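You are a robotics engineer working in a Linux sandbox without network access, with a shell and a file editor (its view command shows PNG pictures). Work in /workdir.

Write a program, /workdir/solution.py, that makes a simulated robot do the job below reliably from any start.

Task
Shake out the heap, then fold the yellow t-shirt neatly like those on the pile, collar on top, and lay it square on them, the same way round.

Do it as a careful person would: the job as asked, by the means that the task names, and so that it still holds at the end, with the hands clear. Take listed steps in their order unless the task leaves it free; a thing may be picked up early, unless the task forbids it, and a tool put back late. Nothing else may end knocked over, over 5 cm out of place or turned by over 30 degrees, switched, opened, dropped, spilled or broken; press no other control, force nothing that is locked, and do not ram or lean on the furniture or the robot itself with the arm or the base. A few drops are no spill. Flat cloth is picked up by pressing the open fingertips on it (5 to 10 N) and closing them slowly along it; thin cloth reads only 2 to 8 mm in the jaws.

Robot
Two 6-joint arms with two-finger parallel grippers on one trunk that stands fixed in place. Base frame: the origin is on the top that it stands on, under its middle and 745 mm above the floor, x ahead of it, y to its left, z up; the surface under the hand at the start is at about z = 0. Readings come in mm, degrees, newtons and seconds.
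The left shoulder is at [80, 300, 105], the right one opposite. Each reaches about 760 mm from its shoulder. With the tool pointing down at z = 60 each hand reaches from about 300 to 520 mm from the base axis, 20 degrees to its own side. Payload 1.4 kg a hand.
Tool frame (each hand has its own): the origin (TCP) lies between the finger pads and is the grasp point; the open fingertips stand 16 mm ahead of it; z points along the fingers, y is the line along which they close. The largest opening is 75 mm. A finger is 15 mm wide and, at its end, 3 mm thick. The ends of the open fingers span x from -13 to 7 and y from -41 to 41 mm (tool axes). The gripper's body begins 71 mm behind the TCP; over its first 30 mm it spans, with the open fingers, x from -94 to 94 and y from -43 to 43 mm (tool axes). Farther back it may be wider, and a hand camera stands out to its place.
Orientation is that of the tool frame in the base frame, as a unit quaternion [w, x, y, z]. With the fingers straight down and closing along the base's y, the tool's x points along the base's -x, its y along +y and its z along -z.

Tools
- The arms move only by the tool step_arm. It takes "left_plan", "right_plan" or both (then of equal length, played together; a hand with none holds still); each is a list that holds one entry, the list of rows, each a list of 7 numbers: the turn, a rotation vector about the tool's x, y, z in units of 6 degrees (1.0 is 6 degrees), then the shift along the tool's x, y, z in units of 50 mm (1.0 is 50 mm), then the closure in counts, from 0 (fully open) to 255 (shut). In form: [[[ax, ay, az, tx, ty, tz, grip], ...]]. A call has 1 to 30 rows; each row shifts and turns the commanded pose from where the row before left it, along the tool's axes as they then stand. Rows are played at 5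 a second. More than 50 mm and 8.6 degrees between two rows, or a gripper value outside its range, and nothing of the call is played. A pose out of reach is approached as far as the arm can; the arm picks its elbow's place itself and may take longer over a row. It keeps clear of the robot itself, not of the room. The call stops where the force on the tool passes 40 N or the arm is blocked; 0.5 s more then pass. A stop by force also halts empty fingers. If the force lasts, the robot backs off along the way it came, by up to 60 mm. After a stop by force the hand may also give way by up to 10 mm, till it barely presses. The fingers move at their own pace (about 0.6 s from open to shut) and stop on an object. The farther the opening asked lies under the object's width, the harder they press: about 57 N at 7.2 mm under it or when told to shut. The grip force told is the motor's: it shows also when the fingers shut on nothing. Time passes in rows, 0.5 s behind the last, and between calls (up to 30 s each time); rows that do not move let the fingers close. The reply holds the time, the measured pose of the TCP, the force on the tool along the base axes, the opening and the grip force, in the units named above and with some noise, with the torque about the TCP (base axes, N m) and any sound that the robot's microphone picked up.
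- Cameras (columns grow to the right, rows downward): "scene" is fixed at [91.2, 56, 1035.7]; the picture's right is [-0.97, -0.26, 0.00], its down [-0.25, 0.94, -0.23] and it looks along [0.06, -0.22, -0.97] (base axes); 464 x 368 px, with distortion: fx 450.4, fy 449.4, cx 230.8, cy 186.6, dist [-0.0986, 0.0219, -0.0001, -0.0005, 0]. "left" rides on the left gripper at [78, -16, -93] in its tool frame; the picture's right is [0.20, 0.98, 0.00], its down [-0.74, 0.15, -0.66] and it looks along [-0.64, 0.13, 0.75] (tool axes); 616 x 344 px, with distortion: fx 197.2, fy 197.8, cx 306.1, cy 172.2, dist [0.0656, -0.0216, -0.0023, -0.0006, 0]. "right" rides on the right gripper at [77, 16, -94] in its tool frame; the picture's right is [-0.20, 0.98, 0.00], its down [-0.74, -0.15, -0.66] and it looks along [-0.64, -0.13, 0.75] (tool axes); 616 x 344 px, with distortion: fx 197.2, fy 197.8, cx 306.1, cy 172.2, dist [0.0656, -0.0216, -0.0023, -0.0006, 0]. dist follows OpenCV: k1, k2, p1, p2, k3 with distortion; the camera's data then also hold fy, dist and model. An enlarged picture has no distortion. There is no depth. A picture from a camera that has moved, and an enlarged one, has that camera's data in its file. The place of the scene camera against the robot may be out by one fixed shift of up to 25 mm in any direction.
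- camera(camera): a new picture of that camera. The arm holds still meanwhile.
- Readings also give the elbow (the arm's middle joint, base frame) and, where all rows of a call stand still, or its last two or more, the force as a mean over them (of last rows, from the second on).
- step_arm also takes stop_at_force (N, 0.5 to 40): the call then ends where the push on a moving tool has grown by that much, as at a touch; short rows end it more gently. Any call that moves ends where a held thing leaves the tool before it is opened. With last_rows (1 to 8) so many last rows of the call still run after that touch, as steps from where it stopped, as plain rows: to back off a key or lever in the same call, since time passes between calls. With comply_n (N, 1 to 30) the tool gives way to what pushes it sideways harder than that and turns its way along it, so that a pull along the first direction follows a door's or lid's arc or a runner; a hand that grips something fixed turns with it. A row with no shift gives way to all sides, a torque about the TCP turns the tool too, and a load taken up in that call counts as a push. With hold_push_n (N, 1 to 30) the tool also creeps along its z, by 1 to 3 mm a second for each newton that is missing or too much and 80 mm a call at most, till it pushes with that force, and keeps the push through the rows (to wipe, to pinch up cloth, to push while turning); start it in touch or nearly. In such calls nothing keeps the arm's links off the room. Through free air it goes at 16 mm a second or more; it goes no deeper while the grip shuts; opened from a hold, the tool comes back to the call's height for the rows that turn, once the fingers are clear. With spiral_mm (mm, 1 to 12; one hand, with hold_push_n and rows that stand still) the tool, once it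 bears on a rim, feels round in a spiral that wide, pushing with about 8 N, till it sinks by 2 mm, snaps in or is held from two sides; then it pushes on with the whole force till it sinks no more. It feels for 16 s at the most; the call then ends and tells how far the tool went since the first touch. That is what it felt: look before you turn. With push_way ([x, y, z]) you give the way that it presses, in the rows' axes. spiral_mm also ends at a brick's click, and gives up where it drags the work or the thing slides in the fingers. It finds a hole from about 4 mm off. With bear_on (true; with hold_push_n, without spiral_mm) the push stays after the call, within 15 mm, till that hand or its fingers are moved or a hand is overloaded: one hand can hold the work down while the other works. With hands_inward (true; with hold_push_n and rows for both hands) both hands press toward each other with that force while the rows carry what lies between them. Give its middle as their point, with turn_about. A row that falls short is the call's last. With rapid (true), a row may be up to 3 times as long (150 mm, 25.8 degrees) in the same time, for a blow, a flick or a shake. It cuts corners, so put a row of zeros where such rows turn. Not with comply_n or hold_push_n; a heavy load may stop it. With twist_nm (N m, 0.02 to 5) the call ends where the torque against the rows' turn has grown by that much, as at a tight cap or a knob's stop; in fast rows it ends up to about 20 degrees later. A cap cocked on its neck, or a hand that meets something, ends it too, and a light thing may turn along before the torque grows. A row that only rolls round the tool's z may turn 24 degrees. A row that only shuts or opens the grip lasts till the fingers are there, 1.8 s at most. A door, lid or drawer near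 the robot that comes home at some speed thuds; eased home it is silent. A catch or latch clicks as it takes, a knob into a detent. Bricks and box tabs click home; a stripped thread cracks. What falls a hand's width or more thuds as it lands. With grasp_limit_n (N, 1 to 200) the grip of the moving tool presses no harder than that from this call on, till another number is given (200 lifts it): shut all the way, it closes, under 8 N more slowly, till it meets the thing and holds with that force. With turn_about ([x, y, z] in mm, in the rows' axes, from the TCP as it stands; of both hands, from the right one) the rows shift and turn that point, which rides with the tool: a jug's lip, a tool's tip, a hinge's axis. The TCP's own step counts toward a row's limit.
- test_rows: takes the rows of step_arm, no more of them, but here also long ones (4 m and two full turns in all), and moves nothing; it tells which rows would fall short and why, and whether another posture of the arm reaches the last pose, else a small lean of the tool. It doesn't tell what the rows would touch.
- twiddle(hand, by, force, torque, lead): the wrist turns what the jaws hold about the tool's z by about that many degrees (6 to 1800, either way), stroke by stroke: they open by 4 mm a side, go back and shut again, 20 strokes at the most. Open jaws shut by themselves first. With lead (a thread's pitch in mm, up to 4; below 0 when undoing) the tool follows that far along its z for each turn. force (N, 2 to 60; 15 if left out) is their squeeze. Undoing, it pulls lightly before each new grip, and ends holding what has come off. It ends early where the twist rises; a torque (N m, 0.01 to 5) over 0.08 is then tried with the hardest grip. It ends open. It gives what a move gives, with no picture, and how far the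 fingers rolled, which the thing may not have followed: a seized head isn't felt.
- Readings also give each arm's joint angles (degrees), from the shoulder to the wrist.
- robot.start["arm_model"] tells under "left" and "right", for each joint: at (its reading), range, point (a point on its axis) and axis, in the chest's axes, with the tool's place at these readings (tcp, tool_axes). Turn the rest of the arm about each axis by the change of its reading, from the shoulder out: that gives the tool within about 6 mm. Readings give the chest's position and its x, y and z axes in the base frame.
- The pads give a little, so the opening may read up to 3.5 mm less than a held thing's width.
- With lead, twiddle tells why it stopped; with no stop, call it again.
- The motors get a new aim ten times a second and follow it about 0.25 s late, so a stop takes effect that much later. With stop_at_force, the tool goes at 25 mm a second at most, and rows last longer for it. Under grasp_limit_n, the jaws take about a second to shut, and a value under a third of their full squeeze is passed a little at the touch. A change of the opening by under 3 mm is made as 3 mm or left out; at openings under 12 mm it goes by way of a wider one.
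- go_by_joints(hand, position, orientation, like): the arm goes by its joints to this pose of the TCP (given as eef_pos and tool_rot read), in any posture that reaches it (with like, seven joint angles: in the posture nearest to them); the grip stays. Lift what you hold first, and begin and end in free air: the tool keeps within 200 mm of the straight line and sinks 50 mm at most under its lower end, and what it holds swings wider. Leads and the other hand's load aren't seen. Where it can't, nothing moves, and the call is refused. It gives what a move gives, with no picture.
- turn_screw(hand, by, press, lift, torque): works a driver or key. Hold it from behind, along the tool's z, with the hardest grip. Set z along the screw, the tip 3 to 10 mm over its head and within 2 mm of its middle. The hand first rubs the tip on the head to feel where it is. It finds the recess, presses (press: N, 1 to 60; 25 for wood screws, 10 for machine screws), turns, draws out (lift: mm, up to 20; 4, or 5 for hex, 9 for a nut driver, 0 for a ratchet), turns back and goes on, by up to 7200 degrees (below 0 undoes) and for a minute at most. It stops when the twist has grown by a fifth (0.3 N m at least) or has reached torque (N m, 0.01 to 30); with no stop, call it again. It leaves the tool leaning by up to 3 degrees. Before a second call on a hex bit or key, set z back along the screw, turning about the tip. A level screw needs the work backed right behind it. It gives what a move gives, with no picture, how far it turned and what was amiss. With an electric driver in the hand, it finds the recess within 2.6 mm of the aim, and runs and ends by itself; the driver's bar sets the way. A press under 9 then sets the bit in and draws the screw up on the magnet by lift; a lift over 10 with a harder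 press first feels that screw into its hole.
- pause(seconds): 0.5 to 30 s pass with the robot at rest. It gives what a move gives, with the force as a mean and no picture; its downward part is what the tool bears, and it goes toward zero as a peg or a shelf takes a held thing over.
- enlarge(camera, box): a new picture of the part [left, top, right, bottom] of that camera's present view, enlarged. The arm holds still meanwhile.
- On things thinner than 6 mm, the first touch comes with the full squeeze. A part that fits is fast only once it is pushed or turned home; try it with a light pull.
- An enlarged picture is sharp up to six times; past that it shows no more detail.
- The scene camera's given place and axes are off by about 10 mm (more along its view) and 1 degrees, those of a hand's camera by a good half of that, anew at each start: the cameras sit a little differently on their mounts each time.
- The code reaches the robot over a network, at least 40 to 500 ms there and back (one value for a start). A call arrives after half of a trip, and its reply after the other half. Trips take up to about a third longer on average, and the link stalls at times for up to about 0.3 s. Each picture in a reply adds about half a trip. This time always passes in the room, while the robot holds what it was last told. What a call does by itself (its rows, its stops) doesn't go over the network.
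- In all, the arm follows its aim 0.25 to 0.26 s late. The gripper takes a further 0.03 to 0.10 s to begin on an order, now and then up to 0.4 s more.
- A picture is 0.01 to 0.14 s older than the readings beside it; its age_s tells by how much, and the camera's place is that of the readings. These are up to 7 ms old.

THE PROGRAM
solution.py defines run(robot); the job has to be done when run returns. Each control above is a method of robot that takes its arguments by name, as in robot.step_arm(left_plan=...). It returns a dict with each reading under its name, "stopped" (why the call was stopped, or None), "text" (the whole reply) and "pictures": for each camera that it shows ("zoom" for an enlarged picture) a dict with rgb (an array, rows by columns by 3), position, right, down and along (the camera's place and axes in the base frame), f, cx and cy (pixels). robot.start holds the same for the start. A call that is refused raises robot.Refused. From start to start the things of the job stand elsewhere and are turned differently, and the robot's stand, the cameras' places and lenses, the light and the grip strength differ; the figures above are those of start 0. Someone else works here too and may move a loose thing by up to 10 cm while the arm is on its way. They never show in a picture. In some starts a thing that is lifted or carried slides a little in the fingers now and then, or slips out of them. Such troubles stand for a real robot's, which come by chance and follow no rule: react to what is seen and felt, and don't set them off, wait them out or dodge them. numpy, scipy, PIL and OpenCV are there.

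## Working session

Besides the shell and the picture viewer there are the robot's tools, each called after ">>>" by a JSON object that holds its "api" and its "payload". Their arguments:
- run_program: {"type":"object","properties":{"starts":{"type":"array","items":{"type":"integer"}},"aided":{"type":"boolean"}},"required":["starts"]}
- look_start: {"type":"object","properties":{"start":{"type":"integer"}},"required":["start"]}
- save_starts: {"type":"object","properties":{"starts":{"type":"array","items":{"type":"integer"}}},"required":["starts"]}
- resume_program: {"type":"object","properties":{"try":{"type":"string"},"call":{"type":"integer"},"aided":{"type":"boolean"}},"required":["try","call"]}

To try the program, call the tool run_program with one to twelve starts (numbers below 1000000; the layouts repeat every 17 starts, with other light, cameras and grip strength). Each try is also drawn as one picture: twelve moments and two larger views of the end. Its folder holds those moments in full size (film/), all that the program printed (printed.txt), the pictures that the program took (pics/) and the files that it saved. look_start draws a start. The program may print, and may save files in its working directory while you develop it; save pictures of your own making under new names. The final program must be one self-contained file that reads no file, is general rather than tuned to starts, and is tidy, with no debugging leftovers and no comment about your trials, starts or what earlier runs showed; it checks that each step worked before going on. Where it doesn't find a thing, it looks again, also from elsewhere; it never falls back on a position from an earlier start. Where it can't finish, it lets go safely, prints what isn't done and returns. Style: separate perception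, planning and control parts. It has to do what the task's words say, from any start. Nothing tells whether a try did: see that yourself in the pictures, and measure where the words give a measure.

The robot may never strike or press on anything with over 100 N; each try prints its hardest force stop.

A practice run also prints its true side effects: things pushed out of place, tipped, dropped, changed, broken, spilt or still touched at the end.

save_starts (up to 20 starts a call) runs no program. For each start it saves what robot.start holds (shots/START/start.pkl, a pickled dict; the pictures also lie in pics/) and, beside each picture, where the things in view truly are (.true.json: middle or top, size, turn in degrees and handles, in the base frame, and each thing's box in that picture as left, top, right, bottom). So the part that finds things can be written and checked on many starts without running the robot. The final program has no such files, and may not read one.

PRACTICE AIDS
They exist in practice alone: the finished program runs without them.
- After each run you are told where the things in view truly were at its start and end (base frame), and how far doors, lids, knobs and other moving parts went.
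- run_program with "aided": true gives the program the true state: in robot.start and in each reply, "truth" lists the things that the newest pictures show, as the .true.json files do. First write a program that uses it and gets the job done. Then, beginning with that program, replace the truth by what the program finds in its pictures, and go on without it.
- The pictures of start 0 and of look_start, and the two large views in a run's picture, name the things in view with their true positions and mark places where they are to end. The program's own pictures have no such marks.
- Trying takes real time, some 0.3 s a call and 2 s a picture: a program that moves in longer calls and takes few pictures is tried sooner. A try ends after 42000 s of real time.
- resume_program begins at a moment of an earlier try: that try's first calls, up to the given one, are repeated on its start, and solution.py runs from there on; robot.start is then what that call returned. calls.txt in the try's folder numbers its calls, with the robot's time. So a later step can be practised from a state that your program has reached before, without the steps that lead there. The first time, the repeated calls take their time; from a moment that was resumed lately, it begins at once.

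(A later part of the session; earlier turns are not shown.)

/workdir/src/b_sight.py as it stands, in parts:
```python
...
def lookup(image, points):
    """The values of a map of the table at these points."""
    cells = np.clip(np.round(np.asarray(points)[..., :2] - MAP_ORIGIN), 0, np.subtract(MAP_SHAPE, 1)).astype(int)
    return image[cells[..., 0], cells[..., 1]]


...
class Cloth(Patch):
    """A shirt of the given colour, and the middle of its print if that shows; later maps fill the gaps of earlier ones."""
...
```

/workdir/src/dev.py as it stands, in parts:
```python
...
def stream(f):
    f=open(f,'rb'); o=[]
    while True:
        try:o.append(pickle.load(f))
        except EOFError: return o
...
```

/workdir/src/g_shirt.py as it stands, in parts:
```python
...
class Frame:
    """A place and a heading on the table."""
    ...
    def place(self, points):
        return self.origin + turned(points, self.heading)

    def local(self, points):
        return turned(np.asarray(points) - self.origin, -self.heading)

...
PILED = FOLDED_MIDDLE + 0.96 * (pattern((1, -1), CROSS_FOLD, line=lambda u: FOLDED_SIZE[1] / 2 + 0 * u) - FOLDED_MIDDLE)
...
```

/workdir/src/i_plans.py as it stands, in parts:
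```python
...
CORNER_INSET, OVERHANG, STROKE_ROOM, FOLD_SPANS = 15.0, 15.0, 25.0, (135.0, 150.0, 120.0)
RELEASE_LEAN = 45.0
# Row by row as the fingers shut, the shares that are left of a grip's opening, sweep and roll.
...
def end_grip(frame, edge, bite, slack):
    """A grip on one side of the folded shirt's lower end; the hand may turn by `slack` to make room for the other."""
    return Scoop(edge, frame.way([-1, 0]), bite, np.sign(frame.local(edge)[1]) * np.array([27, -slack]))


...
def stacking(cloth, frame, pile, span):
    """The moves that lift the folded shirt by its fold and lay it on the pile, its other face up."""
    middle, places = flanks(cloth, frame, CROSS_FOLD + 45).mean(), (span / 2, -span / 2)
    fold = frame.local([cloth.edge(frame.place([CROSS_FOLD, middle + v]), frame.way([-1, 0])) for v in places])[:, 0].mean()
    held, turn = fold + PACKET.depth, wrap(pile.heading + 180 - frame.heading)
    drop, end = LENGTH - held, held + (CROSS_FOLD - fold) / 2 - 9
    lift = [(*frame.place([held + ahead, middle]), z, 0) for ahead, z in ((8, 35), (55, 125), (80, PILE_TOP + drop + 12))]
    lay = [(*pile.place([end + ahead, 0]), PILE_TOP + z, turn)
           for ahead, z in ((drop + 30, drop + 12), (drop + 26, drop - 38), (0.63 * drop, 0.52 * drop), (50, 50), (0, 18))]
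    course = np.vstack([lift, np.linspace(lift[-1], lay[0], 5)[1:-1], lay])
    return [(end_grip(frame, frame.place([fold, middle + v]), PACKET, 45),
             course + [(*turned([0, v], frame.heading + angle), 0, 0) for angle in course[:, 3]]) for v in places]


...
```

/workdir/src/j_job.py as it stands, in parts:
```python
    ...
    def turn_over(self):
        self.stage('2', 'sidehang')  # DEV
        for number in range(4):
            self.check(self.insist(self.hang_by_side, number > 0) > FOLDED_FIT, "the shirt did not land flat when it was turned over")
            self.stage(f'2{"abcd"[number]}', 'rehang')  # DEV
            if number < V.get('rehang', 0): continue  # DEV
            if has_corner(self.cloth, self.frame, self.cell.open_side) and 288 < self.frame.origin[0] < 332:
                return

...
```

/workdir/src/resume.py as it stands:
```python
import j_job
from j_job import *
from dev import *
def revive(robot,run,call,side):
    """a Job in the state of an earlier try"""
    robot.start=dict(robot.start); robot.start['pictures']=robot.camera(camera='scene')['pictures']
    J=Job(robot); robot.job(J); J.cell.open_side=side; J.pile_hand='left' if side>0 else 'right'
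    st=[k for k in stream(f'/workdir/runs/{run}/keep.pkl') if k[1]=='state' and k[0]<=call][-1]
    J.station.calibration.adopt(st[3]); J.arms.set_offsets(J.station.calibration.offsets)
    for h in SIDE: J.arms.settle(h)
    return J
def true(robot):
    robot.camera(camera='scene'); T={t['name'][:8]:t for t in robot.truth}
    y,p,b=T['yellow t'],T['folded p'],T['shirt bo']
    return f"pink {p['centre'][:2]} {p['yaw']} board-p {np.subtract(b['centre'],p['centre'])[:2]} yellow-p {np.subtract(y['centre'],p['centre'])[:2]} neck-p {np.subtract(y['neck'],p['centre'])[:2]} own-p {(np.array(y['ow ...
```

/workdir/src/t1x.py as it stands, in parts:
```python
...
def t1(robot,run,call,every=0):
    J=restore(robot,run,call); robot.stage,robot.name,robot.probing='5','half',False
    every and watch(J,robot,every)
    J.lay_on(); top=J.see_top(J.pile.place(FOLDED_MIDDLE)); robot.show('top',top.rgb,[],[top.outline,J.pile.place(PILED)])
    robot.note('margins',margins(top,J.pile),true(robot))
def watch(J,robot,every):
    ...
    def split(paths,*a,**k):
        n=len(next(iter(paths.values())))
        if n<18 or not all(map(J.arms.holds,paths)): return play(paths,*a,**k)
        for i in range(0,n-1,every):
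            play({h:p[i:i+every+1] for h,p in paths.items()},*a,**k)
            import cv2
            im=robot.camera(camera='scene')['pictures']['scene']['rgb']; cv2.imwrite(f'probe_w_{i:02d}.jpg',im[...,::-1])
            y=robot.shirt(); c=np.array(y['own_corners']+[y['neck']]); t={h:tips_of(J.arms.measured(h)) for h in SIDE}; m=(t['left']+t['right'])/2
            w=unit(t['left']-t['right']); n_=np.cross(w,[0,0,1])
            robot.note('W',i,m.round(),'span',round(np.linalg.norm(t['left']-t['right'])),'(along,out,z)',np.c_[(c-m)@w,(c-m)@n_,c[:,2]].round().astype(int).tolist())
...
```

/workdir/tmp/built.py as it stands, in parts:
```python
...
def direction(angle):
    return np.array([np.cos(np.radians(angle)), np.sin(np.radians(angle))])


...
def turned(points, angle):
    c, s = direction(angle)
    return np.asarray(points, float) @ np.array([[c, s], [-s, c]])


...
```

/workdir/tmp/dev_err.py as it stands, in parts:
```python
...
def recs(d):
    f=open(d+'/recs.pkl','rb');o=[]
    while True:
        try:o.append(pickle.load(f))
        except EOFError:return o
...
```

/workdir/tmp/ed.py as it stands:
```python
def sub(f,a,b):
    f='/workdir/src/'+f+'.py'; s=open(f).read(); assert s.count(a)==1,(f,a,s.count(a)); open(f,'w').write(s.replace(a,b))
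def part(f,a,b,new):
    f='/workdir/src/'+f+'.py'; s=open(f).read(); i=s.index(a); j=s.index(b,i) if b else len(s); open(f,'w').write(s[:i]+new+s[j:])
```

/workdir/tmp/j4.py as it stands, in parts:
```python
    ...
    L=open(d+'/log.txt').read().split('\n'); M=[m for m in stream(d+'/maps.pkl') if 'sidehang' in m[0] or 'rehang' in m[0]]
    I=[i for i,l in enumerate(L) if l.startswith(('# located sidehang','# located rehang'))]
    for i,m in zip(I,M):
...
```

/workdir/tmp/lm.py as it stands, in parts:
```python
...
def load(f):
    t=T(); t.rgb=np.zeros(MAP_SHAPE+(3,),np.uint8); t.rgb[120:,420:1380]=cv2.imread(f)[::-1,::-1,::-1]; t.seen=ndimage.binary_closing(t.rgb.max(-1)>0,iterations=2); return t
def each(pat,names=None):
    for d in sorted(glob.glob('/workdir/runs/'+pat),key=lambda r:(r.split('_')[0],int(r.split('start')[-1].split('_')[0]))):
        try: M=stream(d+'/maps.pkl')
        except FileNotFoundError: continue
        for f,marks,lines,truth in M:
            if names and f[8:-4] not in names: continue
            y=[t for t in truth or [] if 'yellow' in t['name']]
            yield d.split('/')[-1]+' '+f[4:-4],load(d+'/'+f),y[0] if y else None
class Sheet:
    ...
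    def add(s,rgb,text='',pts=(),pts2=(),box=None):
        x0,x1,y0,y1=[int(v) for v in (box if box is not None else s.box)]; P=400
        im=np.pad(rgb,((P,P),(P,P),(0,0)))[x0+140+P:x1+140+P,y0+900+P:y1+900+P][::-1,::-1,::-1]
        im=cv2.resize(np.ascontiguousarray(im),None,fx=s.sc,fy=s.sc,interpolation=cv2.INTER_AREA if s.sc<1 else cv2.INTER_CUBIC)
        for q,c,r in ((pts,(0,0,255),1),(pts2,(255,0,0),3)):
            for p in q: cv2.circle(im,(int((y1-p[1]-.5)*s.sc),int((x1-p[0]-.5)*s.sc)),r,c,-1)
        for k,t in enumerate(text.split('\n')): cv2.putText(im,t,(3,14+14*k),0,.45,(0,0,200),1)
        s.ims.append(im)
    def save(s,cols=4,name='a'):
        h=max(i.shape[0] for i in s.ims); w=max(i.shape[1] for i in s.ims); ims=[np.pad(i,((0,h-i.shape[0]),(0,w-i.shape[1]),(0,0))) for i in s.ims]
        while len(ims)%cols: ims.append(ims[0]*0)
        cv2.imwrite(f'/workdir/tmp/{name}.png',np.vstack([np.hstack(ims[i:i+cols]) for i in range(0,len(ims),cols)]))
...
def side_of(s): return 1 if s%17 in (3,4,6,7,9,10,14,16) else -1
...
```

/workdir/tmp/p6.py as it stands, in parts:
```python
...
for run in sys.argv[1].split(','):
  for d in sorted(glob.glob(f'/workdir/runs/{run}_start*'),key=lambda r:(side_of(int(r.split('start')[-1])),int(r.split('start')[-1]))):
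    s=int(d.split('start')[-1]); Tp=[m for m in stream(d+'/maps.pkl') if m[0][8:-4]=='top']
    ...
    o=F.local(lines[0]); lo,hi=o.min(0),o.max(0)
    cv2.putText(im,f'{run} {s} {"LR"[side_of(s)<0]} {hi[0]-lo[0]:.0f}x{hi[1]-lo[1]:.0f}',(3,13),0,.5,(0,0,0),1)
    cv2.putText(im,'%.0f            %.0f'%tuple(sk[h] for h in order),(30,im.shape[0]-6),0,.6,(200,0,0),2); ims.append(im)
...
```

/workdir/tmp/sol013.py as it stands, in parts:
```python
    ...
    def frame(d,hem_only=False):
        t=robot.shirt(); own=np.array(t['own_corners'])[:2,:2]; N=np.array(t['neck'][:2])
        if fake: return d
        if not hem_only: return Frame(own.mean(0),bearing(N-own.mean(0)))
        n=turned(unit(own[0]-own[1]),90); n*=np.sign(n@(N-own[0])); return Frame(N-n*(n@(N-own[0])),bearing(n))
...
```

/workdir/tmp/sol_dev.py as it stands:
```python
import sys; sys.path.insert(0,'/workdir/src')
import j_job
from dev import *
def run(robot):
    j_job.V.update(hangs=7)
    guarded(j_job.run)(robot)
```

>>> {"api": "resume_program", "payload": {"try": "029_start145", "call": 284, "aided": true}}

```text
start 145: the program ran to its end; ended at 422 s after 36 calls; force stops 0; side effects: shirt board was pushed out of place; picture: runs/034_start145/film.png
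truly, at the start (base frame, mm): yellow t-shirt middle [258.0, 33.0, 28.0], its own corners (two of the hem, then the upper outer ends) [[205.0, 72.0, 2.0], [202.0, -20.0, 2.0], [222.0, -56.0, 1.0], [245.0, 126.0, 1.0]], the middle of its top edge [345.0, -20.0, 2.0], 21% lying open
truly, at the end (base frame, mm): yellow t-shirt middle [421.0, 140.0, 66.0], its own corners (two of the hem, then the upper outer ends) [[509.0, 186.0, 56.0], [512.0, 82.0, 58.0], [469.0, 190.0, 68.0], [478.0, 107.0, 75.0]], the middle of its top edge [527.0, 140.0, 51.0], 27% lying open; folded pink t-shirt middle [426.0, 141.0, 39.0], turned -92.0 degrees; folded green t-shirt middle [435.0, 143.0, 18.0], turned -94.0 degrees; shirt board middle [430.0, 147.0, 4.0], turned -93.0 degrees
```

```bash
cd /workdir; grep "^# W\|^# margins\|Trace\|Error" runs/034_start145/log.txt | cut -c1-240
```

```text
# W 0 [309. -47.  22.] span 127 (along,out,z) [[26, -143, 5], [-44, -142, 12], [39, -79, 20], [-48, -55, 15], [6, -164, 2]]
# W 4 [311. -63.  75.] span 133 (along,out,z) [[16, -111, 4], [-54, -103, 11], [33, -47, 21], [-56, -30, 35], [-6, -128, 2]]
# W 8 [ 316. -106.  193.] span 134 (along,out,z) [[50, -4, 18], [-53, -7, 35], [48, -7, 77], [-60, 12, 130], [-27, 21, 15]]
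# W 12 [362. -76. 261.] span 130 (along,out,z) [[49, 1, 83], [-49, 15, 105], [44, -2, 142], [-57, 20, 188], [-28, 35, 88]]
# W 16 [429.  -4. 259.] span 134 (along,out,z) [[66, 0, 77], [-40, 16, 99], [56, -2, 135], [-43, 18, 163], [-15, 29, 83]]
# W 20 [483.  46. 261.] span 135 (along,out,z) [[68, 2, 79], [-42, 17, 100], [58, 0, 135], [-36, 19, 157], [-9, 31, 83]]
# W 24 [539. 102. 259.] span 134 (along,out,z) [[66, 1, 79], [-47, 13, 94], [57, -2, 133], [-28, 17, 141], [-1, 28, 76]]
# W 28 [560. 128. 206.] span 131 (along,out,z) [[59, 3, 26], [-41, -2, 35], [57, -1, 73], [-22, 0, 79], [6, 24, 18]]
# W 32 [425. 132. 127.] span 130 (along,out,z) [[58, 133, 30], [-42, 130, 24], [60, 108, 64], [-19, 117, 62], [15, 149, 18]]
# W 36 [342. 136.  69.] span 130 (along,out,z) [[52, 166, 56], [-52, 170, 58], [56, 126, 68], [-27, 136, 75], [6, 185, 51]]
# margins [2.  4.2 1.6 9.9] pink [426.0, 141.0] -92.0 board-p [4. 6.] yellow-p [-5. -1.] neck-p [101.  -1.] own-p [[83, 45], [86, -59], [43, 49], [52, -34]] top 91.0
```

```bash
cd /workdir/tmp; cat > e38.py <<'E'
from ed import *
sub('i_plans','''             course + [(*turned([0, v], frame.heading + angle), 0, 0) for angle in course[:, 3]]) for v in places]''',
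'''             course + [(*turned([0, v + np.sign(v) * V.get('spread', 0)], frame.heading + angle), 0, 0) for angle in course[:, 3]]) for v in places]''')
E
python e38.py; cat > ../solution.py <<'E'
import sys; sys.path.insert(0,'/workdir/src')
from t1x import *
@guarded
def run(robot):
    V.update(spread=9)
    t1(robot,'029_start145',284)
E
```

```text
(no output)
```

>>> {"api": "resume_program", "payload": {"try": "029_start145", "call": 284, "aided": true}}

```text
start 145: the program ran to its end; ended at 406 s after 20 calls; force stops 0; side effects: shirt board was pushed out of place; picture: runs/035_start145/film.png
truly, at the start (base frame, mm): yellow t-shirt middle [258.0, 33.0, 28.0], its own corners (two of the hem, then the upper outer ends) [[205.0, 72.0, 2.0], [202.0, -20.0, 2.0], [222.0, -56.0, 1.0], [245.0, 126.0, 1.0]], the middle of its top edge [345.0, -20.0, 2.0], 21% lying open
truly, at the end (base frame, mm): yellow t-shirt middle [400.0, 128.0, 62.0], its own corners (two of the hem, then the upper outer ends) [[502.0, 201.0, 58.0], [492.0, 57.0, 55.0], [443.0, 184.0, 59.0], [413.0, 87.0, 61.0]], the middle of its top edge [511.0, 117.0, 51.0], 29% lying open; folded pink t-shirt middle [426.0, 141.0, 39.0], turned -92.0 degrees; folded green t-shirt middle [435.0, 143.0, 18.0], turned -94.0 degrees; shirt board middle [430.0, 146.0, 4.0], turned -93.0 degrees
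```

```bash
cd /workdir/tmp; cat > p7.py <<'E'
# p7.py RUNS : tops of resumed tries in the pile's frame
from lm import *
sc=1.3; ims=[]
def frame_of(line,shape):
    a,b=shape-shape.mean(0),line-line.mean(0); ang=np.degrees(np.arctan2((a[:,0]*b[:,1]-a[:,1]*b[:,0]).sum(),(a*b).sum())); return Frame(line.mean(0),ang,shape.mean(0))
for run in sys.argv[1].split(','):
  for d in sorted(glob.glob(f'/workdir/runs/{run}_start*'),key=lambda r:(side_of(int(r.split('start')[-1])),int(r.split('start')[-1]))):
    s=int(d.split('start')[-1])
    try: Tp=[m for m in stream(d+'/maps.pkl') if m[0][8:-4]=='top']
    except FileNotFoundError: continue
    for f,_,lines,truth in Tp:
        F=frame_of(lines[1],PILED); t=load(d+'/'+f); U,W=np.meshgrid(np.arange(475,170,-1/sc),np.arange(135,-135,-1/sc),indexing='ij')
        P=(F.place(np.stack([U,W],-1))-MAP_ORIGIN).astype(np.float32); im=cv2.remap(t.rgb[...,::-1].copy(),P[...,1],P[...,0],cv2.INTER_CUBIC)
        px=lambda q:(int((135-q[1])*sc),int((475-q[0])*sc)); cv2.rectangle(im,px((438,94.5)),px((209,-94.5)),(0,0,255),1)
        o=F.local(lines[0]); lo,hi=o.min(0),o.max(0)
        cv2.putText(im,f'{run} {s} {"LR"[side_of(s)<0]} {hi[0]-lo[0]:.0f}x{hi[1]-lo[1]:.0f}',(3,13),0,.5,(0,0,0),1); ims.append(im)
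        print(run,s,'LR'[side_of(s)<0],'fold %3.0f collar %3.0f right %3.0f left %3.0f'%(209-lo[0],hi[0]-438,-lo[1]-94.5,hi[1]-94.5),'size',(hi-lo).round())
n=min(len(ims),6 if len(ims)>10 else 5)
while len(ims)%n: ims.append(ims[0]*0)
cv2.imwrite('a.png',np.vstack([np.hstack(ims[i:i+n]) for i in range(0,len(ims),n)]))
E
grep "^# margins\|Trace\|Error\|^# opened" ../runs/035_start145/log.txt | cut -c1-240; python p7.py 033,034,035
```

```text
# opened 48 [4.2, 5.2]
# margins [ 30.4  26.6 -15.2   9.2] pink [426.0, 141.0] -92.0 board-p [4. 5.] yellow-p [-26. -13.] neck-p [ 85. -24.] own-p [[76, 60], [66, -84], [17, 43], [-13, -54]] top 89.0
033 145 L fold   1 collar  -3 right   7 left   7 size [227. 203.]
034 145 L fold  -3 collar  -4 right   1 left   7 size [222. 197.]
035 145 L fold  26 collar -19 right  23 left   8 size [235. 220.]
```

View /workdir/tmp/a.png

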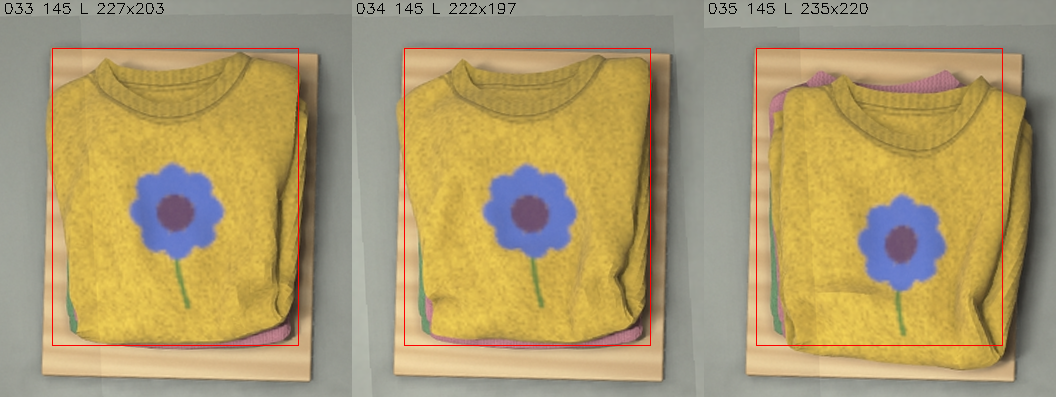

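```bash
cd /workdir; sed -n 4,24p runs/035_start145/log.txt | cut -c1-300
```

```text
4 step_arm real=11 t=381.8 right_plan=14 left_plan=14 rapid=True | l [223.1, -22.1, 82.8] F=[0, 0, 1] gap=48.9 | r [380.7, -2.2, 88.4] F=[-3, -3, -2] gap=54.0
5 camera real=11 t=None camera=scene TRUE own=[[297, -193, 7], [366, -183, 12], [275, -131, 20], [361, -98, 15]] neck=[321, -211, 2] open=0.26 top=56.0
# take {'left': array([227.2, -46.2,  15.7,  12.6,  38.3,  -6.3]), 'right': array([370.4, -34.4,  16.3, -23.4,   5.3, -18.1])} {'right': array([338.7,  57.3,  81.6,  15.7, -13.1,  31.6]), 'left': array([ 335.7,  219.7,   84. , -135.3,   21.2,   -4.4])}
6 step_arm real=19 t=383.9 right_plan=4 left_plan=4 | l [224.4, -24.7, 22.1] F=[0, 0, 2] gap=48.9 | r [381.0, -2.8, 25.0] F=[2, 1, 1] gap=54.0
7 step_arm real=29 t=384.8 right_plan=1 left_plan=1 | l [224.7, -24.4, 20.7] F=[-3, 0, 12] gap=48.9 | r [380.9, -3.1, 21.3] F=[3, 3, 8] gap=54.0
8 step_arm real=42 t=385.8 right_plan=2 left_plan=2 | l [224.4, -21.6, 18.5] F=[-8, 5, 21] gap=30.2 | r [376.5, -15.2, 19.9] F=[2, 4, 11] gap=33.2
# mid right -1.1 2.7 short 3.7 [ 2.4  4.4 10.9] 33.2
# mid left -0.1 18.2 short 18.3 [-8.1  5.  20.6] 30.2
9 step_arm real=65 t=387.4 left_plan=2 | l [229.2, -29.6, 21.0] F=[-1, 0, 3] gap=29.6 STOP stopped in row 2 (left hand): the held thing left the tool; the commanded pose is now the 
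10 step_arm real=76 t=388.3 left_plan=1 | l [230.1, -35.4, 19.5] F=[-6, 4, 14] gap=29.8
# mid right -1.1 3.1 short 4.2 [0.  0.  3.6] 33.2
# mid left -0.1 10.5 short 3.2 [-6.   3.9 14.3] 29.8
11 step_arm real=98 t=389.7 right_plan=4 left_plan=4 | l [235.9, -52.9, 20.6] F=[-1, 0, 8] gap=6.7 | r [371.3, -25.6, 22.1] F=[-1, 0, 7] gap=6.5
# pinched right Scoop 48 lag 0.1 gap 6.5 [-0.2  0.1  2.1]
# pinched left Scoop 48 lag -7.8 gap 6.7 [ 6.6 -6.5  6.2]
# corrected 1.0 {'right': array([0., 0.]), 'left': array([0., 0.])}
12 step_arm real=174 t=395.2 right_plan=24 left_plan=24 rapid=True | l [519.0, 184.3, 263.1] F=[-2, -2, -1] gap=5.5 | r [541.6, 34.3, 283.0] F=[-5, 0, -3] gap=4.4
13 step_arm real=216 t=397.9 right_plan=10 left_plan=10 rapid=True | l [333.4, 201.9, 83.9] F=[2, -4, 2] gap=5.2 | r [342.4, 70.8, 97.0] F=[4, 6, 0] gap=4.2
14 step_arm real=233 t=399.1 right_plan=3 left_plan=3 | l [311.7, 231.4, 89.3] F=[1, -2, 0] gap=53.8 | r [334.0, 82.4, 109.9] F=[-3, -3, -1] gap=51.9
# opened 48 [4.2, 5.2]
15 step_arm real=246 t=400.4 right_plan=3 left_plan=3 | l [294.0, 252.7, 132.8] F=[-1, -1, -2] gap=53.8 | r [325.5, 105.2, 155.6] F=[-4, -2, -2] gap=51.9
```

```bash
cd /workdir/tmp; cat > e39.py <<'E'
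from ed import *
sub('i_plans','''v + np.sign(v) * V.get('spread', 0)], frame.heading + angle), 0, 0) for angle in course[:, 3]])''','''v + np.sign(v) * V.get('spread', 0) * (k > 0)], frame.heading + angle), 0, 0) for k, angle in enumerate(course[:, 3])])''')
E
python e39.py
```

```text
(no output)
```

>>> {"api": "resume_program", "payload": {"try": "029_start145", "call": 284, "aided": true}}

```text
start 145: the program ran to its end; ended at 414 s after 19 calls; force stops 0; side effects: shirt board was pushed out of place; picture: runs/036_start145/film.png
truly, at the start (base frame, mm): yellow t-shirt middle [258.0, 33.0, 28.0], its own corners (two of the hem, then the upper outer ends) [[205.0, 72.0, 2.0], [202.0, -20.0, 2.0], [222.0, -56.0, 1.0], [245.0, 126.0, 1.0]], the middle of its top edge [345.0, -20.0, 2.0], 21% lying open
truly, at the end (base frame, mm): yellow t-shirt middle [422.0, 145.0, 63.0], its own corners (two of the hem, then the upper outer ends) [[512.0, 199.0, 57.0], [515.0, 90.0, 58.0], [456.0, 192.0, 65.0], [465.0, 109.0, 65.0]], the middle of its top edge [531.0, 154.0, 51.0], 28% lying open; folded pink t-shirt middle [426.0, 141.0, 39.0], turned -92.0 degrees; folded green t-shirt middle [435.0, 143.0, 18.0], turned -95.0 degrees; shirt board middle [430.0, 147.0, 4.0], turned -93.0 degrees
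```

```bash
cd /workdir/tmp; grep "^# margins\|Trace\|Error\|^# opened\|^# take" ../runs/036_start145/log.txt | cut -c1-300; python p7.py 033,034,036
```

```text
# take {'left': array([227.1, -47.8,  15.7,  21.6,  38.8,  -0.2]), 'right': array([372.4, -35.3,  15.8, 156.6,  -2.1, -14.9])} {'right': array([323.6,  63.4,  79. , 105.7,  47.3,   9.1]), 'left': array([ 332.9,  230.2,   78.1, -101.3,   38.4,  -52.6])}
# opened 48 [6.3, 5.2]
# margins [ 6.9  6.3  7.4 14.5] pink [426.0, 141.0] -92.0 board-p [4. 6.] yellow-p [-4.  4.] neck-p [105.  13.] own-p [[86, 58], [89, -51], [30, 51], [39, -32]] top 84.0
033 145 L fold   1 collar  -3 right   7 left   7 size [227. 203.]
034 145 L fold  -3 collar  -4 right   1 left   7 size [222. 197.]
036 145 L fold   2 collar   0 right   3 left  11 size [232. 203.]
```

View /workdir/tmp/a.png

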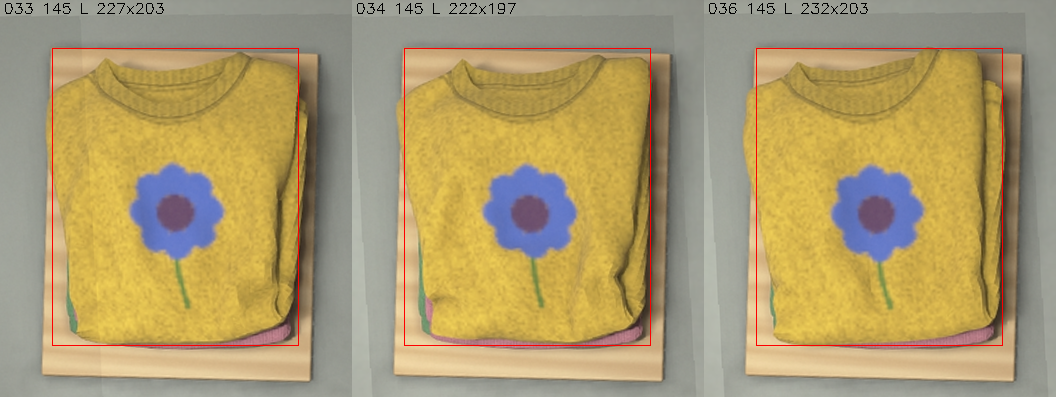

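```bash
cd /workdir/tmp; cat > e40.py <<'E'
from ed import *
sub('i_plans','''    return [(end_grip(frame, frame.place([fold, middle + v]), PACKET, 45),
             course + [(*turned([0, v + np.sign(v) * V.get('spread', 0) * (k > 0)], frame.heading + angle), 0, 0) for k, angle in enumerate(course[:, 3])]) for v in places]''',
'''    spreads = np.r_[1.0, np.full(len(course) - 1, 1 + TAUT / span)]
    aside = np.pad(spreads * direction(frame.heading + course[:, 3] + 90), ((0, 2), (0, 0))).T
    return [(end_grip(frame, frame.place([fold, middle + v]), PACKET, 45), course + v * aside) for v in places]''')
sub('i_plans','RELEASE_LEAN = 45.0','RELEASE_LEAN, TAUT = 45.0, 13.0')
E
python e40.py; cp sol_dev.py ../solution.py
cat > p8.py <<'E'
# p8.py RUNS : L maps after side hangs, in the fitted frame
from lm import *
import re
sc=.62; ims=[]
for run in sys.argv[1].split(','):
  for d in sorted(glob.glob(f'/workdir/runs/{run}_start*'),key=lambda r:int(r.split('start')[-1])):
    s=int(d.split('start')[-1]); M=[m for m in stream(d+'/maps.pkl') if m[0][8:-4] in('sidehang','rehang')]
    Ls=[l for l in open(d+'/log.txt') if l.startswith(('# located sidehang','# located rehang'))]
    for (f,_,lines,truth),l in zip(M,Ls):
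        F=Frame(np.array(l[l.index('[')+1:l.index(']')].split(),float),float(l.split(']')[1].split()[0]))
        t=load(d+'/'+f); U,W=np.meshgrid(np.arange(470,-30,-1/sc),np.arange(270,-135,-1/sc),indexing='ij')
        P=(F.place(np.stack([U,W],-1))-MAP_ORIGIN).astype(np.float32); im=cv2.remap(t.rgb[...,::-1].copy(),P[...,1],P[...,0],cv2.INTER_CUBIC)
        px=lambda q:(int((270-q[1])*sc),int((470-q[0])*sc)); cv2.polylines(im,[np.array([px(q) for q in F.local(lines[1])])],False,(255,0,255),1)
        y=[t for t in truth if 'yellow' in t['name']][0]; c=F.local(np.array(y['own_corners']+[y['neck']])[:,:2])
        for q,n in zip(c,'hiABN'): cv2.putText(im,n,tuple(np.add(px(q),(-4,4)).tolist()),0,.45,(160,0,0),1)
        o=F.local(lines[0]); ed=[o[abs(o[:,0]-u)<8,1].min() for u in (30,210,330,395)]
        print(run,s,f[8:-4].ljust(8),'edge',np.round(ed),'neck',c[4].round(),'h,i,A,B',c[:4].round().astype(int).tolist())
        cv2.putText(im,f'{run} {s} {f[8:-4]}',(3,13),0,.5,(0,0,0),1); ims.append(im)
n=7
while len(ims)%n: ims.append(ims[0]*0)
cv2.imwrite('a.png',np.vstack([np.hstack(ims[i:i+n]) for i in range(0,len(ims),n)]))
E
python p8.py 028,029
```

```text
028 105 sidehang edge [-86. -91. -90. -86.] neck [417.   4.] h,i,A,B [[14, -20], [-9, 136], [316, 239], [338, 45]]
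028 108 sidehang edge [-81. -88. -93. -87.] neck [421. -15.] h,i,A,B [[25, -28], [19, 135], [356, 236], [347, 33]]
028 109 sidehang edge [-86. -88. -88. -81.] neck [420.  11.] h,i,A,B [[14, -22], [30, 149], [343, 249], [343, 61]]
028 111 sidehang edge [-83. -86. -88. -85.] neck [412.  13.] h,i,A,B [[9, -40], [11, 118], [313, 246], [330, 55]]
028 111 rehang   edge [-87. -86. -88. -91.] neck [412.   4.] h,i,A,B [[2, -55], [5, 134], [330, 246], [340, 41]]
028 112 sidehang edge [-90. -86. -90. -89.] neck [422.  15.] h,i,A,B [[14, -16], [13, 99], [320, 244], [360, 42]]
028 112 rehang   edge [-88. -89. -91. -87.] neck [423.  13.] h,i,A,B [[14, 3], [0, 147], [320, 242], [318, 27]]
028 116 sidehang edge [-84. -90. -88. -84.] neck [420.   4.] h,i,A,B [[19, -28], [17, 118], [329, 247], [349, 27]]
028 118 sidehang edge [-86. -87. -88. -89.] neck [421.   9.] h,i,A,B [[18, -11], [-6, 131], [310, 235], [354, 33]]
029 139 sidehang edge [ -86.  -78.  -92. -102.] neck [419.  -3.] h,i,A,B [[17, 8], [2, 77], [319, 230], [373, 36]]
029 139 rehang   edge [-82. -87. -95. -90.] neck [417.   4.] h,i,A,B [[15, -6], [-3, 128], [320, 239], [343, 35]]
029 140 sidehang edge [-82. -83. -88. -92.] neck [418.  -3.] h,i,A,B [[40, -31], [35, 67], [319, 225], [359, 40]]
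029 140 rehang   edge [-74. -83. -88. -85.] neck [411.   5.] h,i,A,B [[27, -49], [35, 96], [301, 206], [340, 47]]
029 140 rehang   edge [-69. -85. -87. -75.] neck [410.  15.] h,i,A,B [[24, -53], [26, 68], [304, 241], [321, 40]]
029 140 rehang   edge [-73. -89. -89. -79.] neck [409.  14.] h,i,A,B [[35, -84], [67, 128], [311, 248], [310, 14]]
029 142 sidehang edge [-85. -82. -86. -85.] neck [427. -12.] h,i,A,B [[16, -7], [55, 52], [317, 160], [367, 48]]
029 142 rehang   edge [-83. -81. -89. -89.] neck [424. -13.] h,i,A,B [[12, -9], [31, 106], [315, 154], [360, 40]]
029 143 sidehang edge [-90. -83. -90. -90.] neck [425.  23.] h,i,A,B [[26, 16], [-5, 124], [321, 257], [355, 51]]
029 143 rehang   edge [-88. -85. -92. -90.] neck [427.  20.] h,i,A,B [[19, 11], [-2, 146], [326, 254], [338, 45]]
029 145 sidehang edge [-79. -83. -87. -84.] neck [416.  -7.] h,i,A,B [[1, -5], [54, 71], [331, 237], [346, 67]]
029 145 rehang   edge [-80. -85. -91. -88.] neck [413.  -4.] h,i,A,B [[-2, -12], [9, 144], [342, 244], [307, 57]]
029 146 sidehang edge [-76. -84. -88. -88.] neck [424.  16.] h,i,A,B [[23, 11], [55, 75], [311, 235], [361, 56]]
029 146 rehang   edge [-87. -82. -93. -98.] neck [420.  -1.] h,i,A,B [[2, 0], [31, 111], [350, 246], [348, 65]]
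029 146 rehang   edge [-78. -84. -91. -86.] neck [423.  16.] h,i,A,B [[5, -3], [13, 178], [354, 263], [334, 60]]
029 150 sidehang edge [ -77.  -82.  -96. -105.] neck [423.   2.] h,i,A,B [[33, -10], [3, 137], [336, 237], [368, 26]]
```

View /workdir/tmp/a.png

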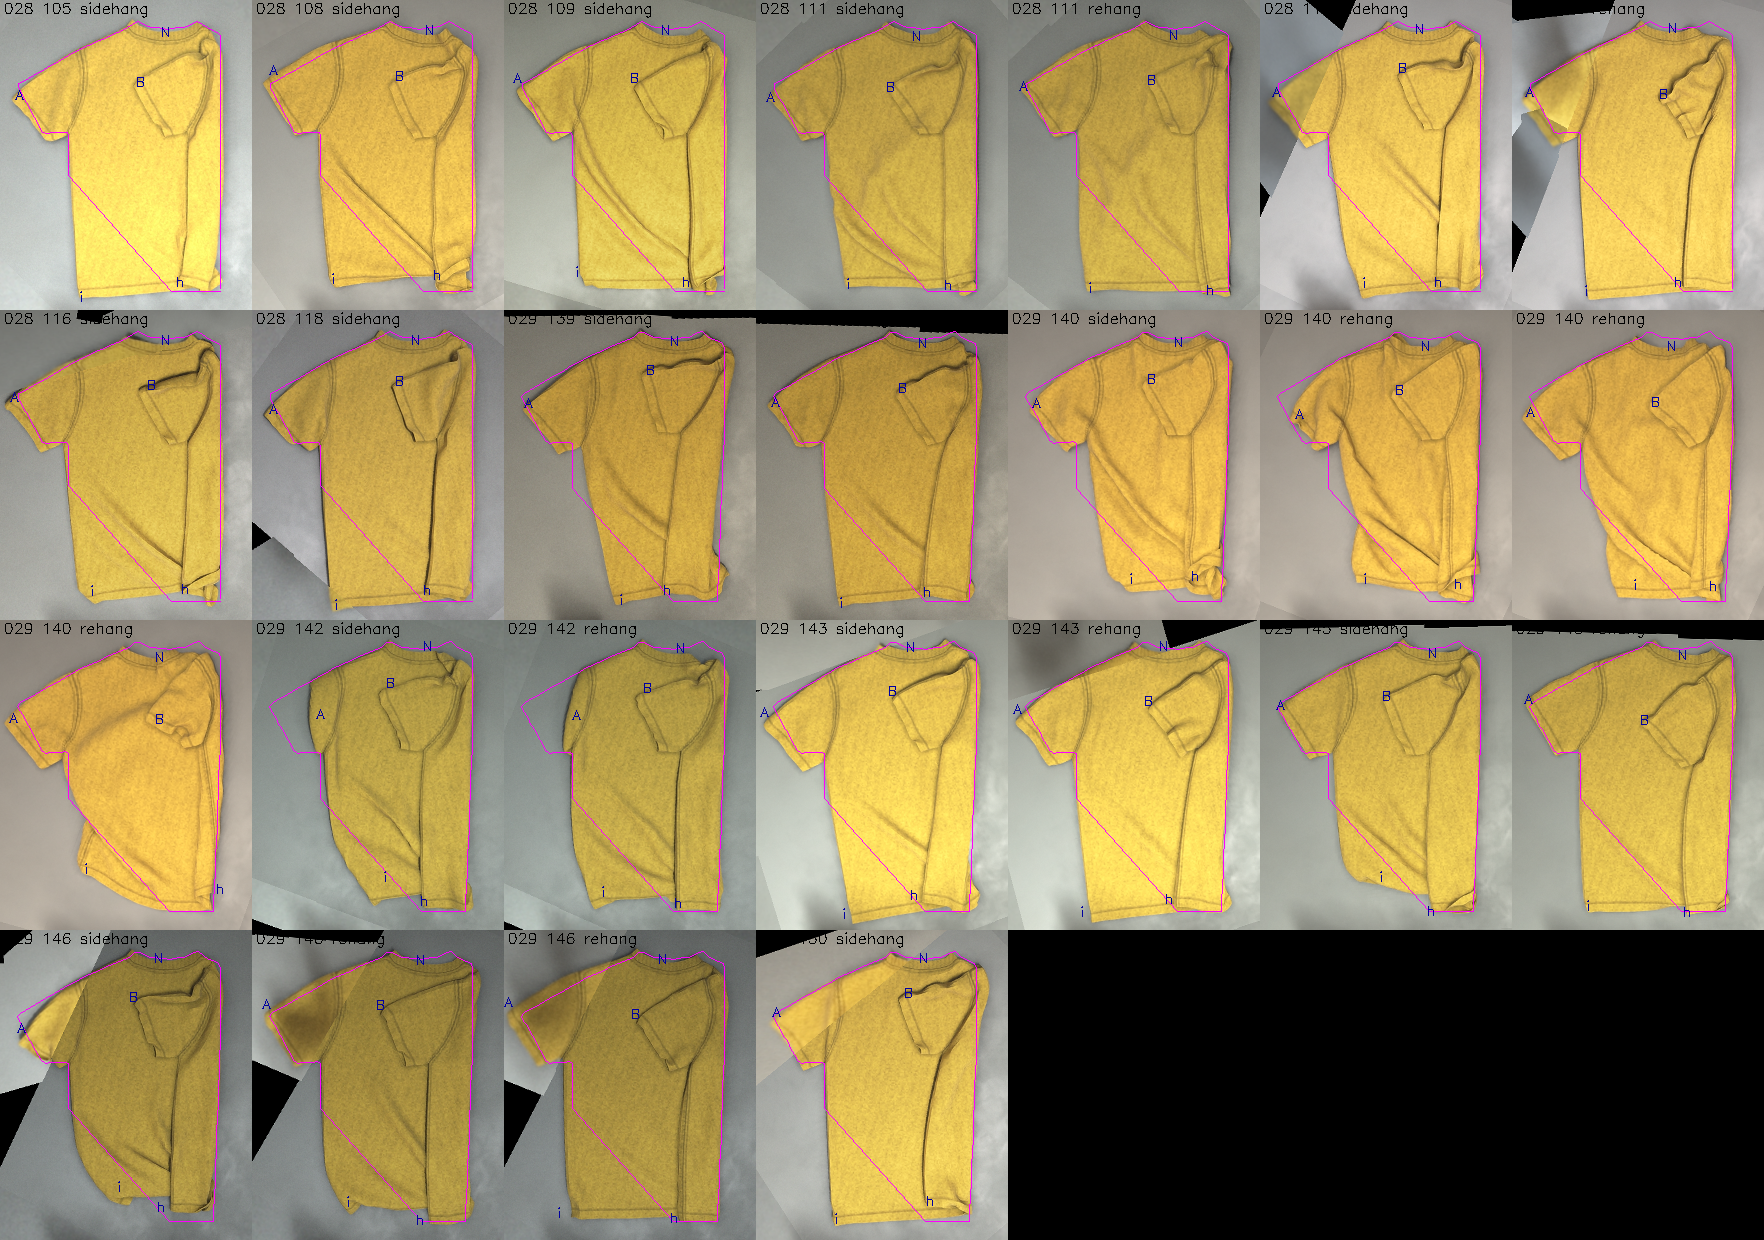

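```bash
cd /workdir/tmp; cat > p9.py <<'E'
import glob,re,numpy as np,sys
sys.path.insert(0,'/workdir/src'); from dev import stream
n=0
for d in sorted(glob.glob('/workdir/runs/02[5-9]_start*')):
    try: R=stream(d+'/recs.pkl')
    except FileNotFoundError: continue
    last={}; low=False; n+=1
    for k,name,kw,r in R:
        for h in ('left','right'):
            if h+'_eef_pos' in r and (r[h+'_eef_pos'][2]<95 or .3<r[h+'_finger_gap']<12): low={t:True for t in last}
        if name in('camera','enlarge') :
            for t in r.get('truth') or []:
                c=np.array(t['centre'][:2]); nm=t['name']
                if nm in last and not (low and low.get(nm)) and np.linalg.norm(c-last[nm])>12: print(d[-14:],k,nm,last[nm],c)
                last[nm]=c
                if low: low[nm]=False
print(n,'tries checked')
E
python p9.py
```

```text
60 tries checked
```

```bash
cd /workdir/tmp; sed -i "s/\[2\]<95/[2]<52/" p9.py; python p9.py | awk '{print}' | head -30
```

```text
uns/025_start0 240 folded pink t-shirt [ 345. -627.] [ 385. -238.]
uns/025_start0 240 folded green t-shirt [ 335. -640.] [ 375. -242.]
uns/025_start0 240 shirt board [ 341. -633.] [ 380. -243.]
ns/025_start14 259 folded pink t-shirt [ 68. 576.] [404. 153.]
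ns/025_start14 259 folded green t-shirt [ 78. 579.] [414. 154.]
ns/025_start14 259 shirt board [ 73. 580.] [409. 159.]
ns/025_start15 225 folded pink t-shirt [ 394. -455.] [ 373. -239.]
ns/025_start15 225 folded green t-shirt [ 384. -467.] [ 361. -247.]
ns/025_start15 225 shirt board [ 390. -460.] [ 368. -245.]
uns/025_start2 115 yellow t-shirt [327. -31.] [340. -40.]
uns/025_start3 180 yellow t-shirt [329. -10.] [319.   0.]
uns/025_start3 270 folded pink t-shirt [ 94. 536.] [403. 160.]
uns/025_start3 270 folded green t-shirt [104. 537.] [413. 160.]
uns/025_start3 270 shirt board [100. 540.] [408. 165.]
uns/025_start4 120 yellow t-shirt [370.  27.] [351.  35.]
uns/025_start4 236 folded green t-shirt [ 86. 580.] [401. 183.]
uns/025_start4 236 shirt board [ 81. 583.] [383. 186.]
uns/025_start4 236 folded pink t-shirt [ 76. 579.] [409. 178.]
uns/025_start5 125 yellow t-shirt [395.   4.] [379.   5.]
uns/025_start6 118 yellow t-shirt [378.  25.] [351.  38.]
uns/025_start6 290 folded pink t-shirt [183. 564.] [403. 139.]
uns/025_start6 290 folded green t-shirt [188. 569.] [412. 153.]
uns/025_start6 290 shirt board [185. 571.] [405. 147.]
uns/025_start7 262 folded pink t-shirt [172. 663.] [407.  82.]
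uns/025_start7 262 folded green t-shirt [181. 672.] [416.  87.]
uns/025_start7 262 shirt board [175. 670.] [411.  88.]
uns/025_start9 245 shirt board [ 61. 586.] [395. 125.]
uns/025_start9 245 folded pink t-shirt [ 55. 583.] [428. 122.]
uns/026_start0 254 folded pink t-shirt [ 345. -627.] [ 381. -236.]
uns/026_start0 254 folded green t-shirt [ 335. -640.] [ 371. -242.]Exception ignored on flushing sys.stdout:
BrokenPipeError: [Errno 32] Broken pipe
```

```bash
cd /workdir/tmp; python p9.py > o9.txt; grep yellow o9.txt | head -30; echo; for x in "025_start6 118" "025_start4 120"; do set -- $x; grep -n "^$(( $2 - 3 )) \|^$(( $2 - 2 )) \|^$(( $2 - 1 )) \|^$2 " ../runs/$1/log.txt | cut -c1-230; done
```

```text
uns/025_start2 115 yellow t-shirt [327. -31.] [340. -40.]
uns/025_start3 180 yellow t-shirt [329. -10.] [319.   0.]
uns/025_start4 120 yellow t-shirt [370.  27.] [351.  35.]
uns/025_start5 125 yellow t-shirt [395.   4.] [379.   5.]
uns/025_start6 118 yellow t-shirt [378.  25.] [351.  38.]
uns/026_start0 303 yellow t-shirt [ 394. -239.] [ 368. -605.]
ns/026_start10 204 yellow t-shirt [338. -22.] [325.  -5.]
ns/026_start11 331 yellow t-shirt [ 395. -231.] [ 356. -539.]
ns/026_start14 125 yellow t-shirt [375.  12.] [363.   3.]
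ns/026_start14 386 yellow t-shirt [397. 115.] [ 79. 578.]
uns/026_start2 297 yellow t-shirt [ 381. -237.] [ 330. -520.]
uns/026_start3 302 yellow t-shirt [394. 125.] [102. 549.]
uns/026_start4 125 yellow t-shirt [370.  26.] [350.  34.]
uns/026_start4 292 yellow t-shirt [398. 190.] [ 81. 592.]
uns/026_start5 310 yellow t-shirt [ 384. -257.] [ 328. -472.]
uns/026_start6 356 yellow t-shirt [387. 139.] [189. 567.]
uns/026_start7 118 yellow t-shirt [396.  -5.] [378.   4.]
uns/026_start7 325 yellow t-shirt [423. 122.] [194. 678.]
uns/026_start8 340 yellow t-shirt [ 398. -216.] [ 398. -541.]
uns/026_start9 335 yellow t-shirt [411. 173.] [ 66. 612.]
ns/027_start10 217 yellow t-shirt [347. -48.] [338. -58.]
ns/027_start14 385 yellow t-shirt [405.  99.] [ 59. 585.]
ns/027_start16 376 yellow t-shirt [404. 149.] [151. 605.]
ns/027_start20 330 yellow t-shirt [396. 136.] [ 79. 560.]
uns/027_start7 328 yellow t-shirt [411. 147.] [168. 689.]
uns/027_start9 362 yellow t-shirt [415. 159.] [ 48. 602.]
s/028_start103 346 yellow t-shirt [ 418. -253.] [ 407. -589.]
s/028_start105 303 yellow t-shirt [407. 149.] [ 82. 553.]
s/028_start108 285 yellow t-shirt [412. 147.] [175. 575.]
s/028_start109 292 yellow t-shirt [422. 122.] [173. 688.]

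130:115 camera real=1270 t=None camera=right TRUE own=[[155, 153, 16], [186, -154, 5], [496, -184, 2], [448, 269, 2]] neck=[568, 44, 2] open=0.96 top=26.0
131:116 step_arm real=1291 t=159.1 left_plan=4 right_plan=4 rapid=True | l [108.9, 141.8, 69.1] F=[-1, 1, 0] gap=51.0 | r [145.2, -167.5, 80.5] F=[0, -2, 0] gap=49.9
132:117 step_arm real=1300 t=163.7 left_plan=8 right_plan=8 rapid=True | l [451.1, 296.6, 124.1] F=[0, -1, 2] gap=51.0 | r [439.9, -321.8, 110.5] F=[0, 0, 1] gap=49.9
133:118 camera real=1300 t=None camera=scene TRUE own=[[108, 152, 19], [169, -149, 5], [499, -179, 7], [409, 288, 3]] neck=[540, 66, 2] open=0.97 top=19.0
132:117 camera real=1194 t=None camera=right TRUE own=[[147, 157, 14], [169, -156, 8], [455, -143, 4], [455, 265, 2]] neck=[566, 41, 2] open=0.91 top=33.0
133:118 step_arm real=1212 t=160.0 left_plan=4 right_plan=4 rapid=True | l [111.3, 144.6, 79.2] F=[0, 0, -1] gap=49.8 | r [136.3, -149.6, 71.6] F=[0, -1, -1] gap=50.0
134:119 step_arm real=1219 t=164.1 left_plan=12 right_plan=12 rapid=True | l [437.2, 319.9, 107.8] F=[1, 0, 2] gap=49.8 | r [440.6, -295.0, 119.2] F=[0, 0, 1] gap=50.0
135:120 camera real=1219 t=None camera=scene TRUE own=[[105, 149, 15], [159, -160, 3], [452, -143, 4], [422, 278, 2]] neck=[545, 60, 2] open=0.93 top=32.0
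```

```bash
cd /workdir/tmp; cat > p10.py <<'E'
from lm import *
S=Sheet(.42,(60,680,-380,380))
for run in sys.argv[1].split(','):
  for d in sorted(glob.glob(f'/workdir/runs/{run}_start*'),key=lambda r:int(r.split('start')[-1])):
    s=int(d.split('start')[-1]); M=[m for m in stream(d+'/maps.pkl') if m[0][8:-4]=='hem']
    Ls=[l for l in open(d+'/log.txt') if l.startswith('# located hem')]
    if not M: continue
    (f,_,lines,truth),l=M[-1],Ls[-1]
    F=Frame(np.array(l[l.index('[')+1:l.index(']')].split(),float),float(l.split(']')[1].split()[0])); t=load(d+'/'+f); c=Cloth([t])
    P=F.place([(305,190),(305,-190)]); v=lookup(c.inside,P); print(run,s,'LR'[side_of(s)<0],l.split()[-2],v.round(),lookup(c.seen,P))
    if v.min()<14: S.add(t.rgb,f'{run} {s} {"LR"[side_of(s)<0]} {v.round()}',lines[1],P)
S.save(5)
E
python p10.py 026,027,028,029
```

```text
026 0 R 0.82 [ 8. 31.] [ True  True]
026 2 R 0.83 [39. 41.] [ True  True]
026 3 L 0.99 [34. 28.] [ True  True]
026 4 L 0.91 [33. 20.] [ True  True]
026 5 R 0.95 [39. 36.] [ True  True]
026 6 L 0.92 [37. 43.] [ True  True]
026 7 L 0.89 [31.  7.] [ True  True]
026 8 R 0.95 [ 1. 33.] [ True  True]
026 9 L 0.99 [38. 38.] [ True  True]
026 10 L 0.9 [34. 21.] [ True  True]
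026 11 R 0.74 [-2. 34.] [ True  True]
026 14 L 0.87 [34. 12.] [ True  True]
027 3 L 0.87 [35.  8.] [ True  True]
027 4 L 0.98 [36. 36.] [ True  True]
027 6 L 0.84 [29. 10.] [ True  True]
027 7 L 0.87 [26. 18.] [ True  True]
027 9 L 0.99 [34. 37.] [ True  True]
027 10 L 0.8 [ 36. -37.] [ True  True]
027 14 L 0.87 [34. 18.] [ True  True]
027 16 L 0.96 [36. 35.] [ True  True]
027 20 L 0.97 [32. 31.] [ True  True]
027 21 L 0.89 [34. 12.] [ True  True]
027 23 L 0.9 [34. 11.] [ True  True]
027 24 L 0.93 [32. 20.] [ True  True]
028 103 R 0.92 [15. 32.] [ True  True]
028 105 L 0.96 [34. 24.] [ True  True]
028 106 L 0.85 [4. 4.] [ True  True]
028 108 L 0.66 [27. 13.] [ True  True]
028 109 L 0.83 [ 29. -21.] [ True  True]
028 111 L 0.88 [33. -1.] [ True  True]
028 112 L 0.93 [33. 26.] [ True  True]
028 114 R 0.77 [38. 36.] [ True  True]
028 115 R 0.96 [26. 33.] [ True  True]
028 116 L 0.99 [32. 29.] [ True  True]
028 117 R 0.9 [-11.  35.] [ True  True]
028 118 L 0.91 [34.  5.] [ True  True]
029 136 R 0.95 [31. 35.] [ True  True]
029 137 R 0.91 [21. 29.] [ True  True]
029 138 R 0.87 [-21.  33.] [ True  True]
029 139 L 0.96 [31. 29.] [ True  True]
029 140 L 0.77 [26.  1.] [ True  True]
029 141 R 0.92 [34. 32.] [ True  True]
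029 142 L 0.9 [39. 36.] [ True  True]
029 143 L 0.9 [28. 16.] [ True  True]
029 145 L 0.76 [16. 33.] [ True  True]
029 146 L 0.73 [34. 26.] [ True  True]
029 149 R 0.84 [ 7. 32.] [ True  True]
029 150 L 0.98 [36. 39.] [ True  True]
```

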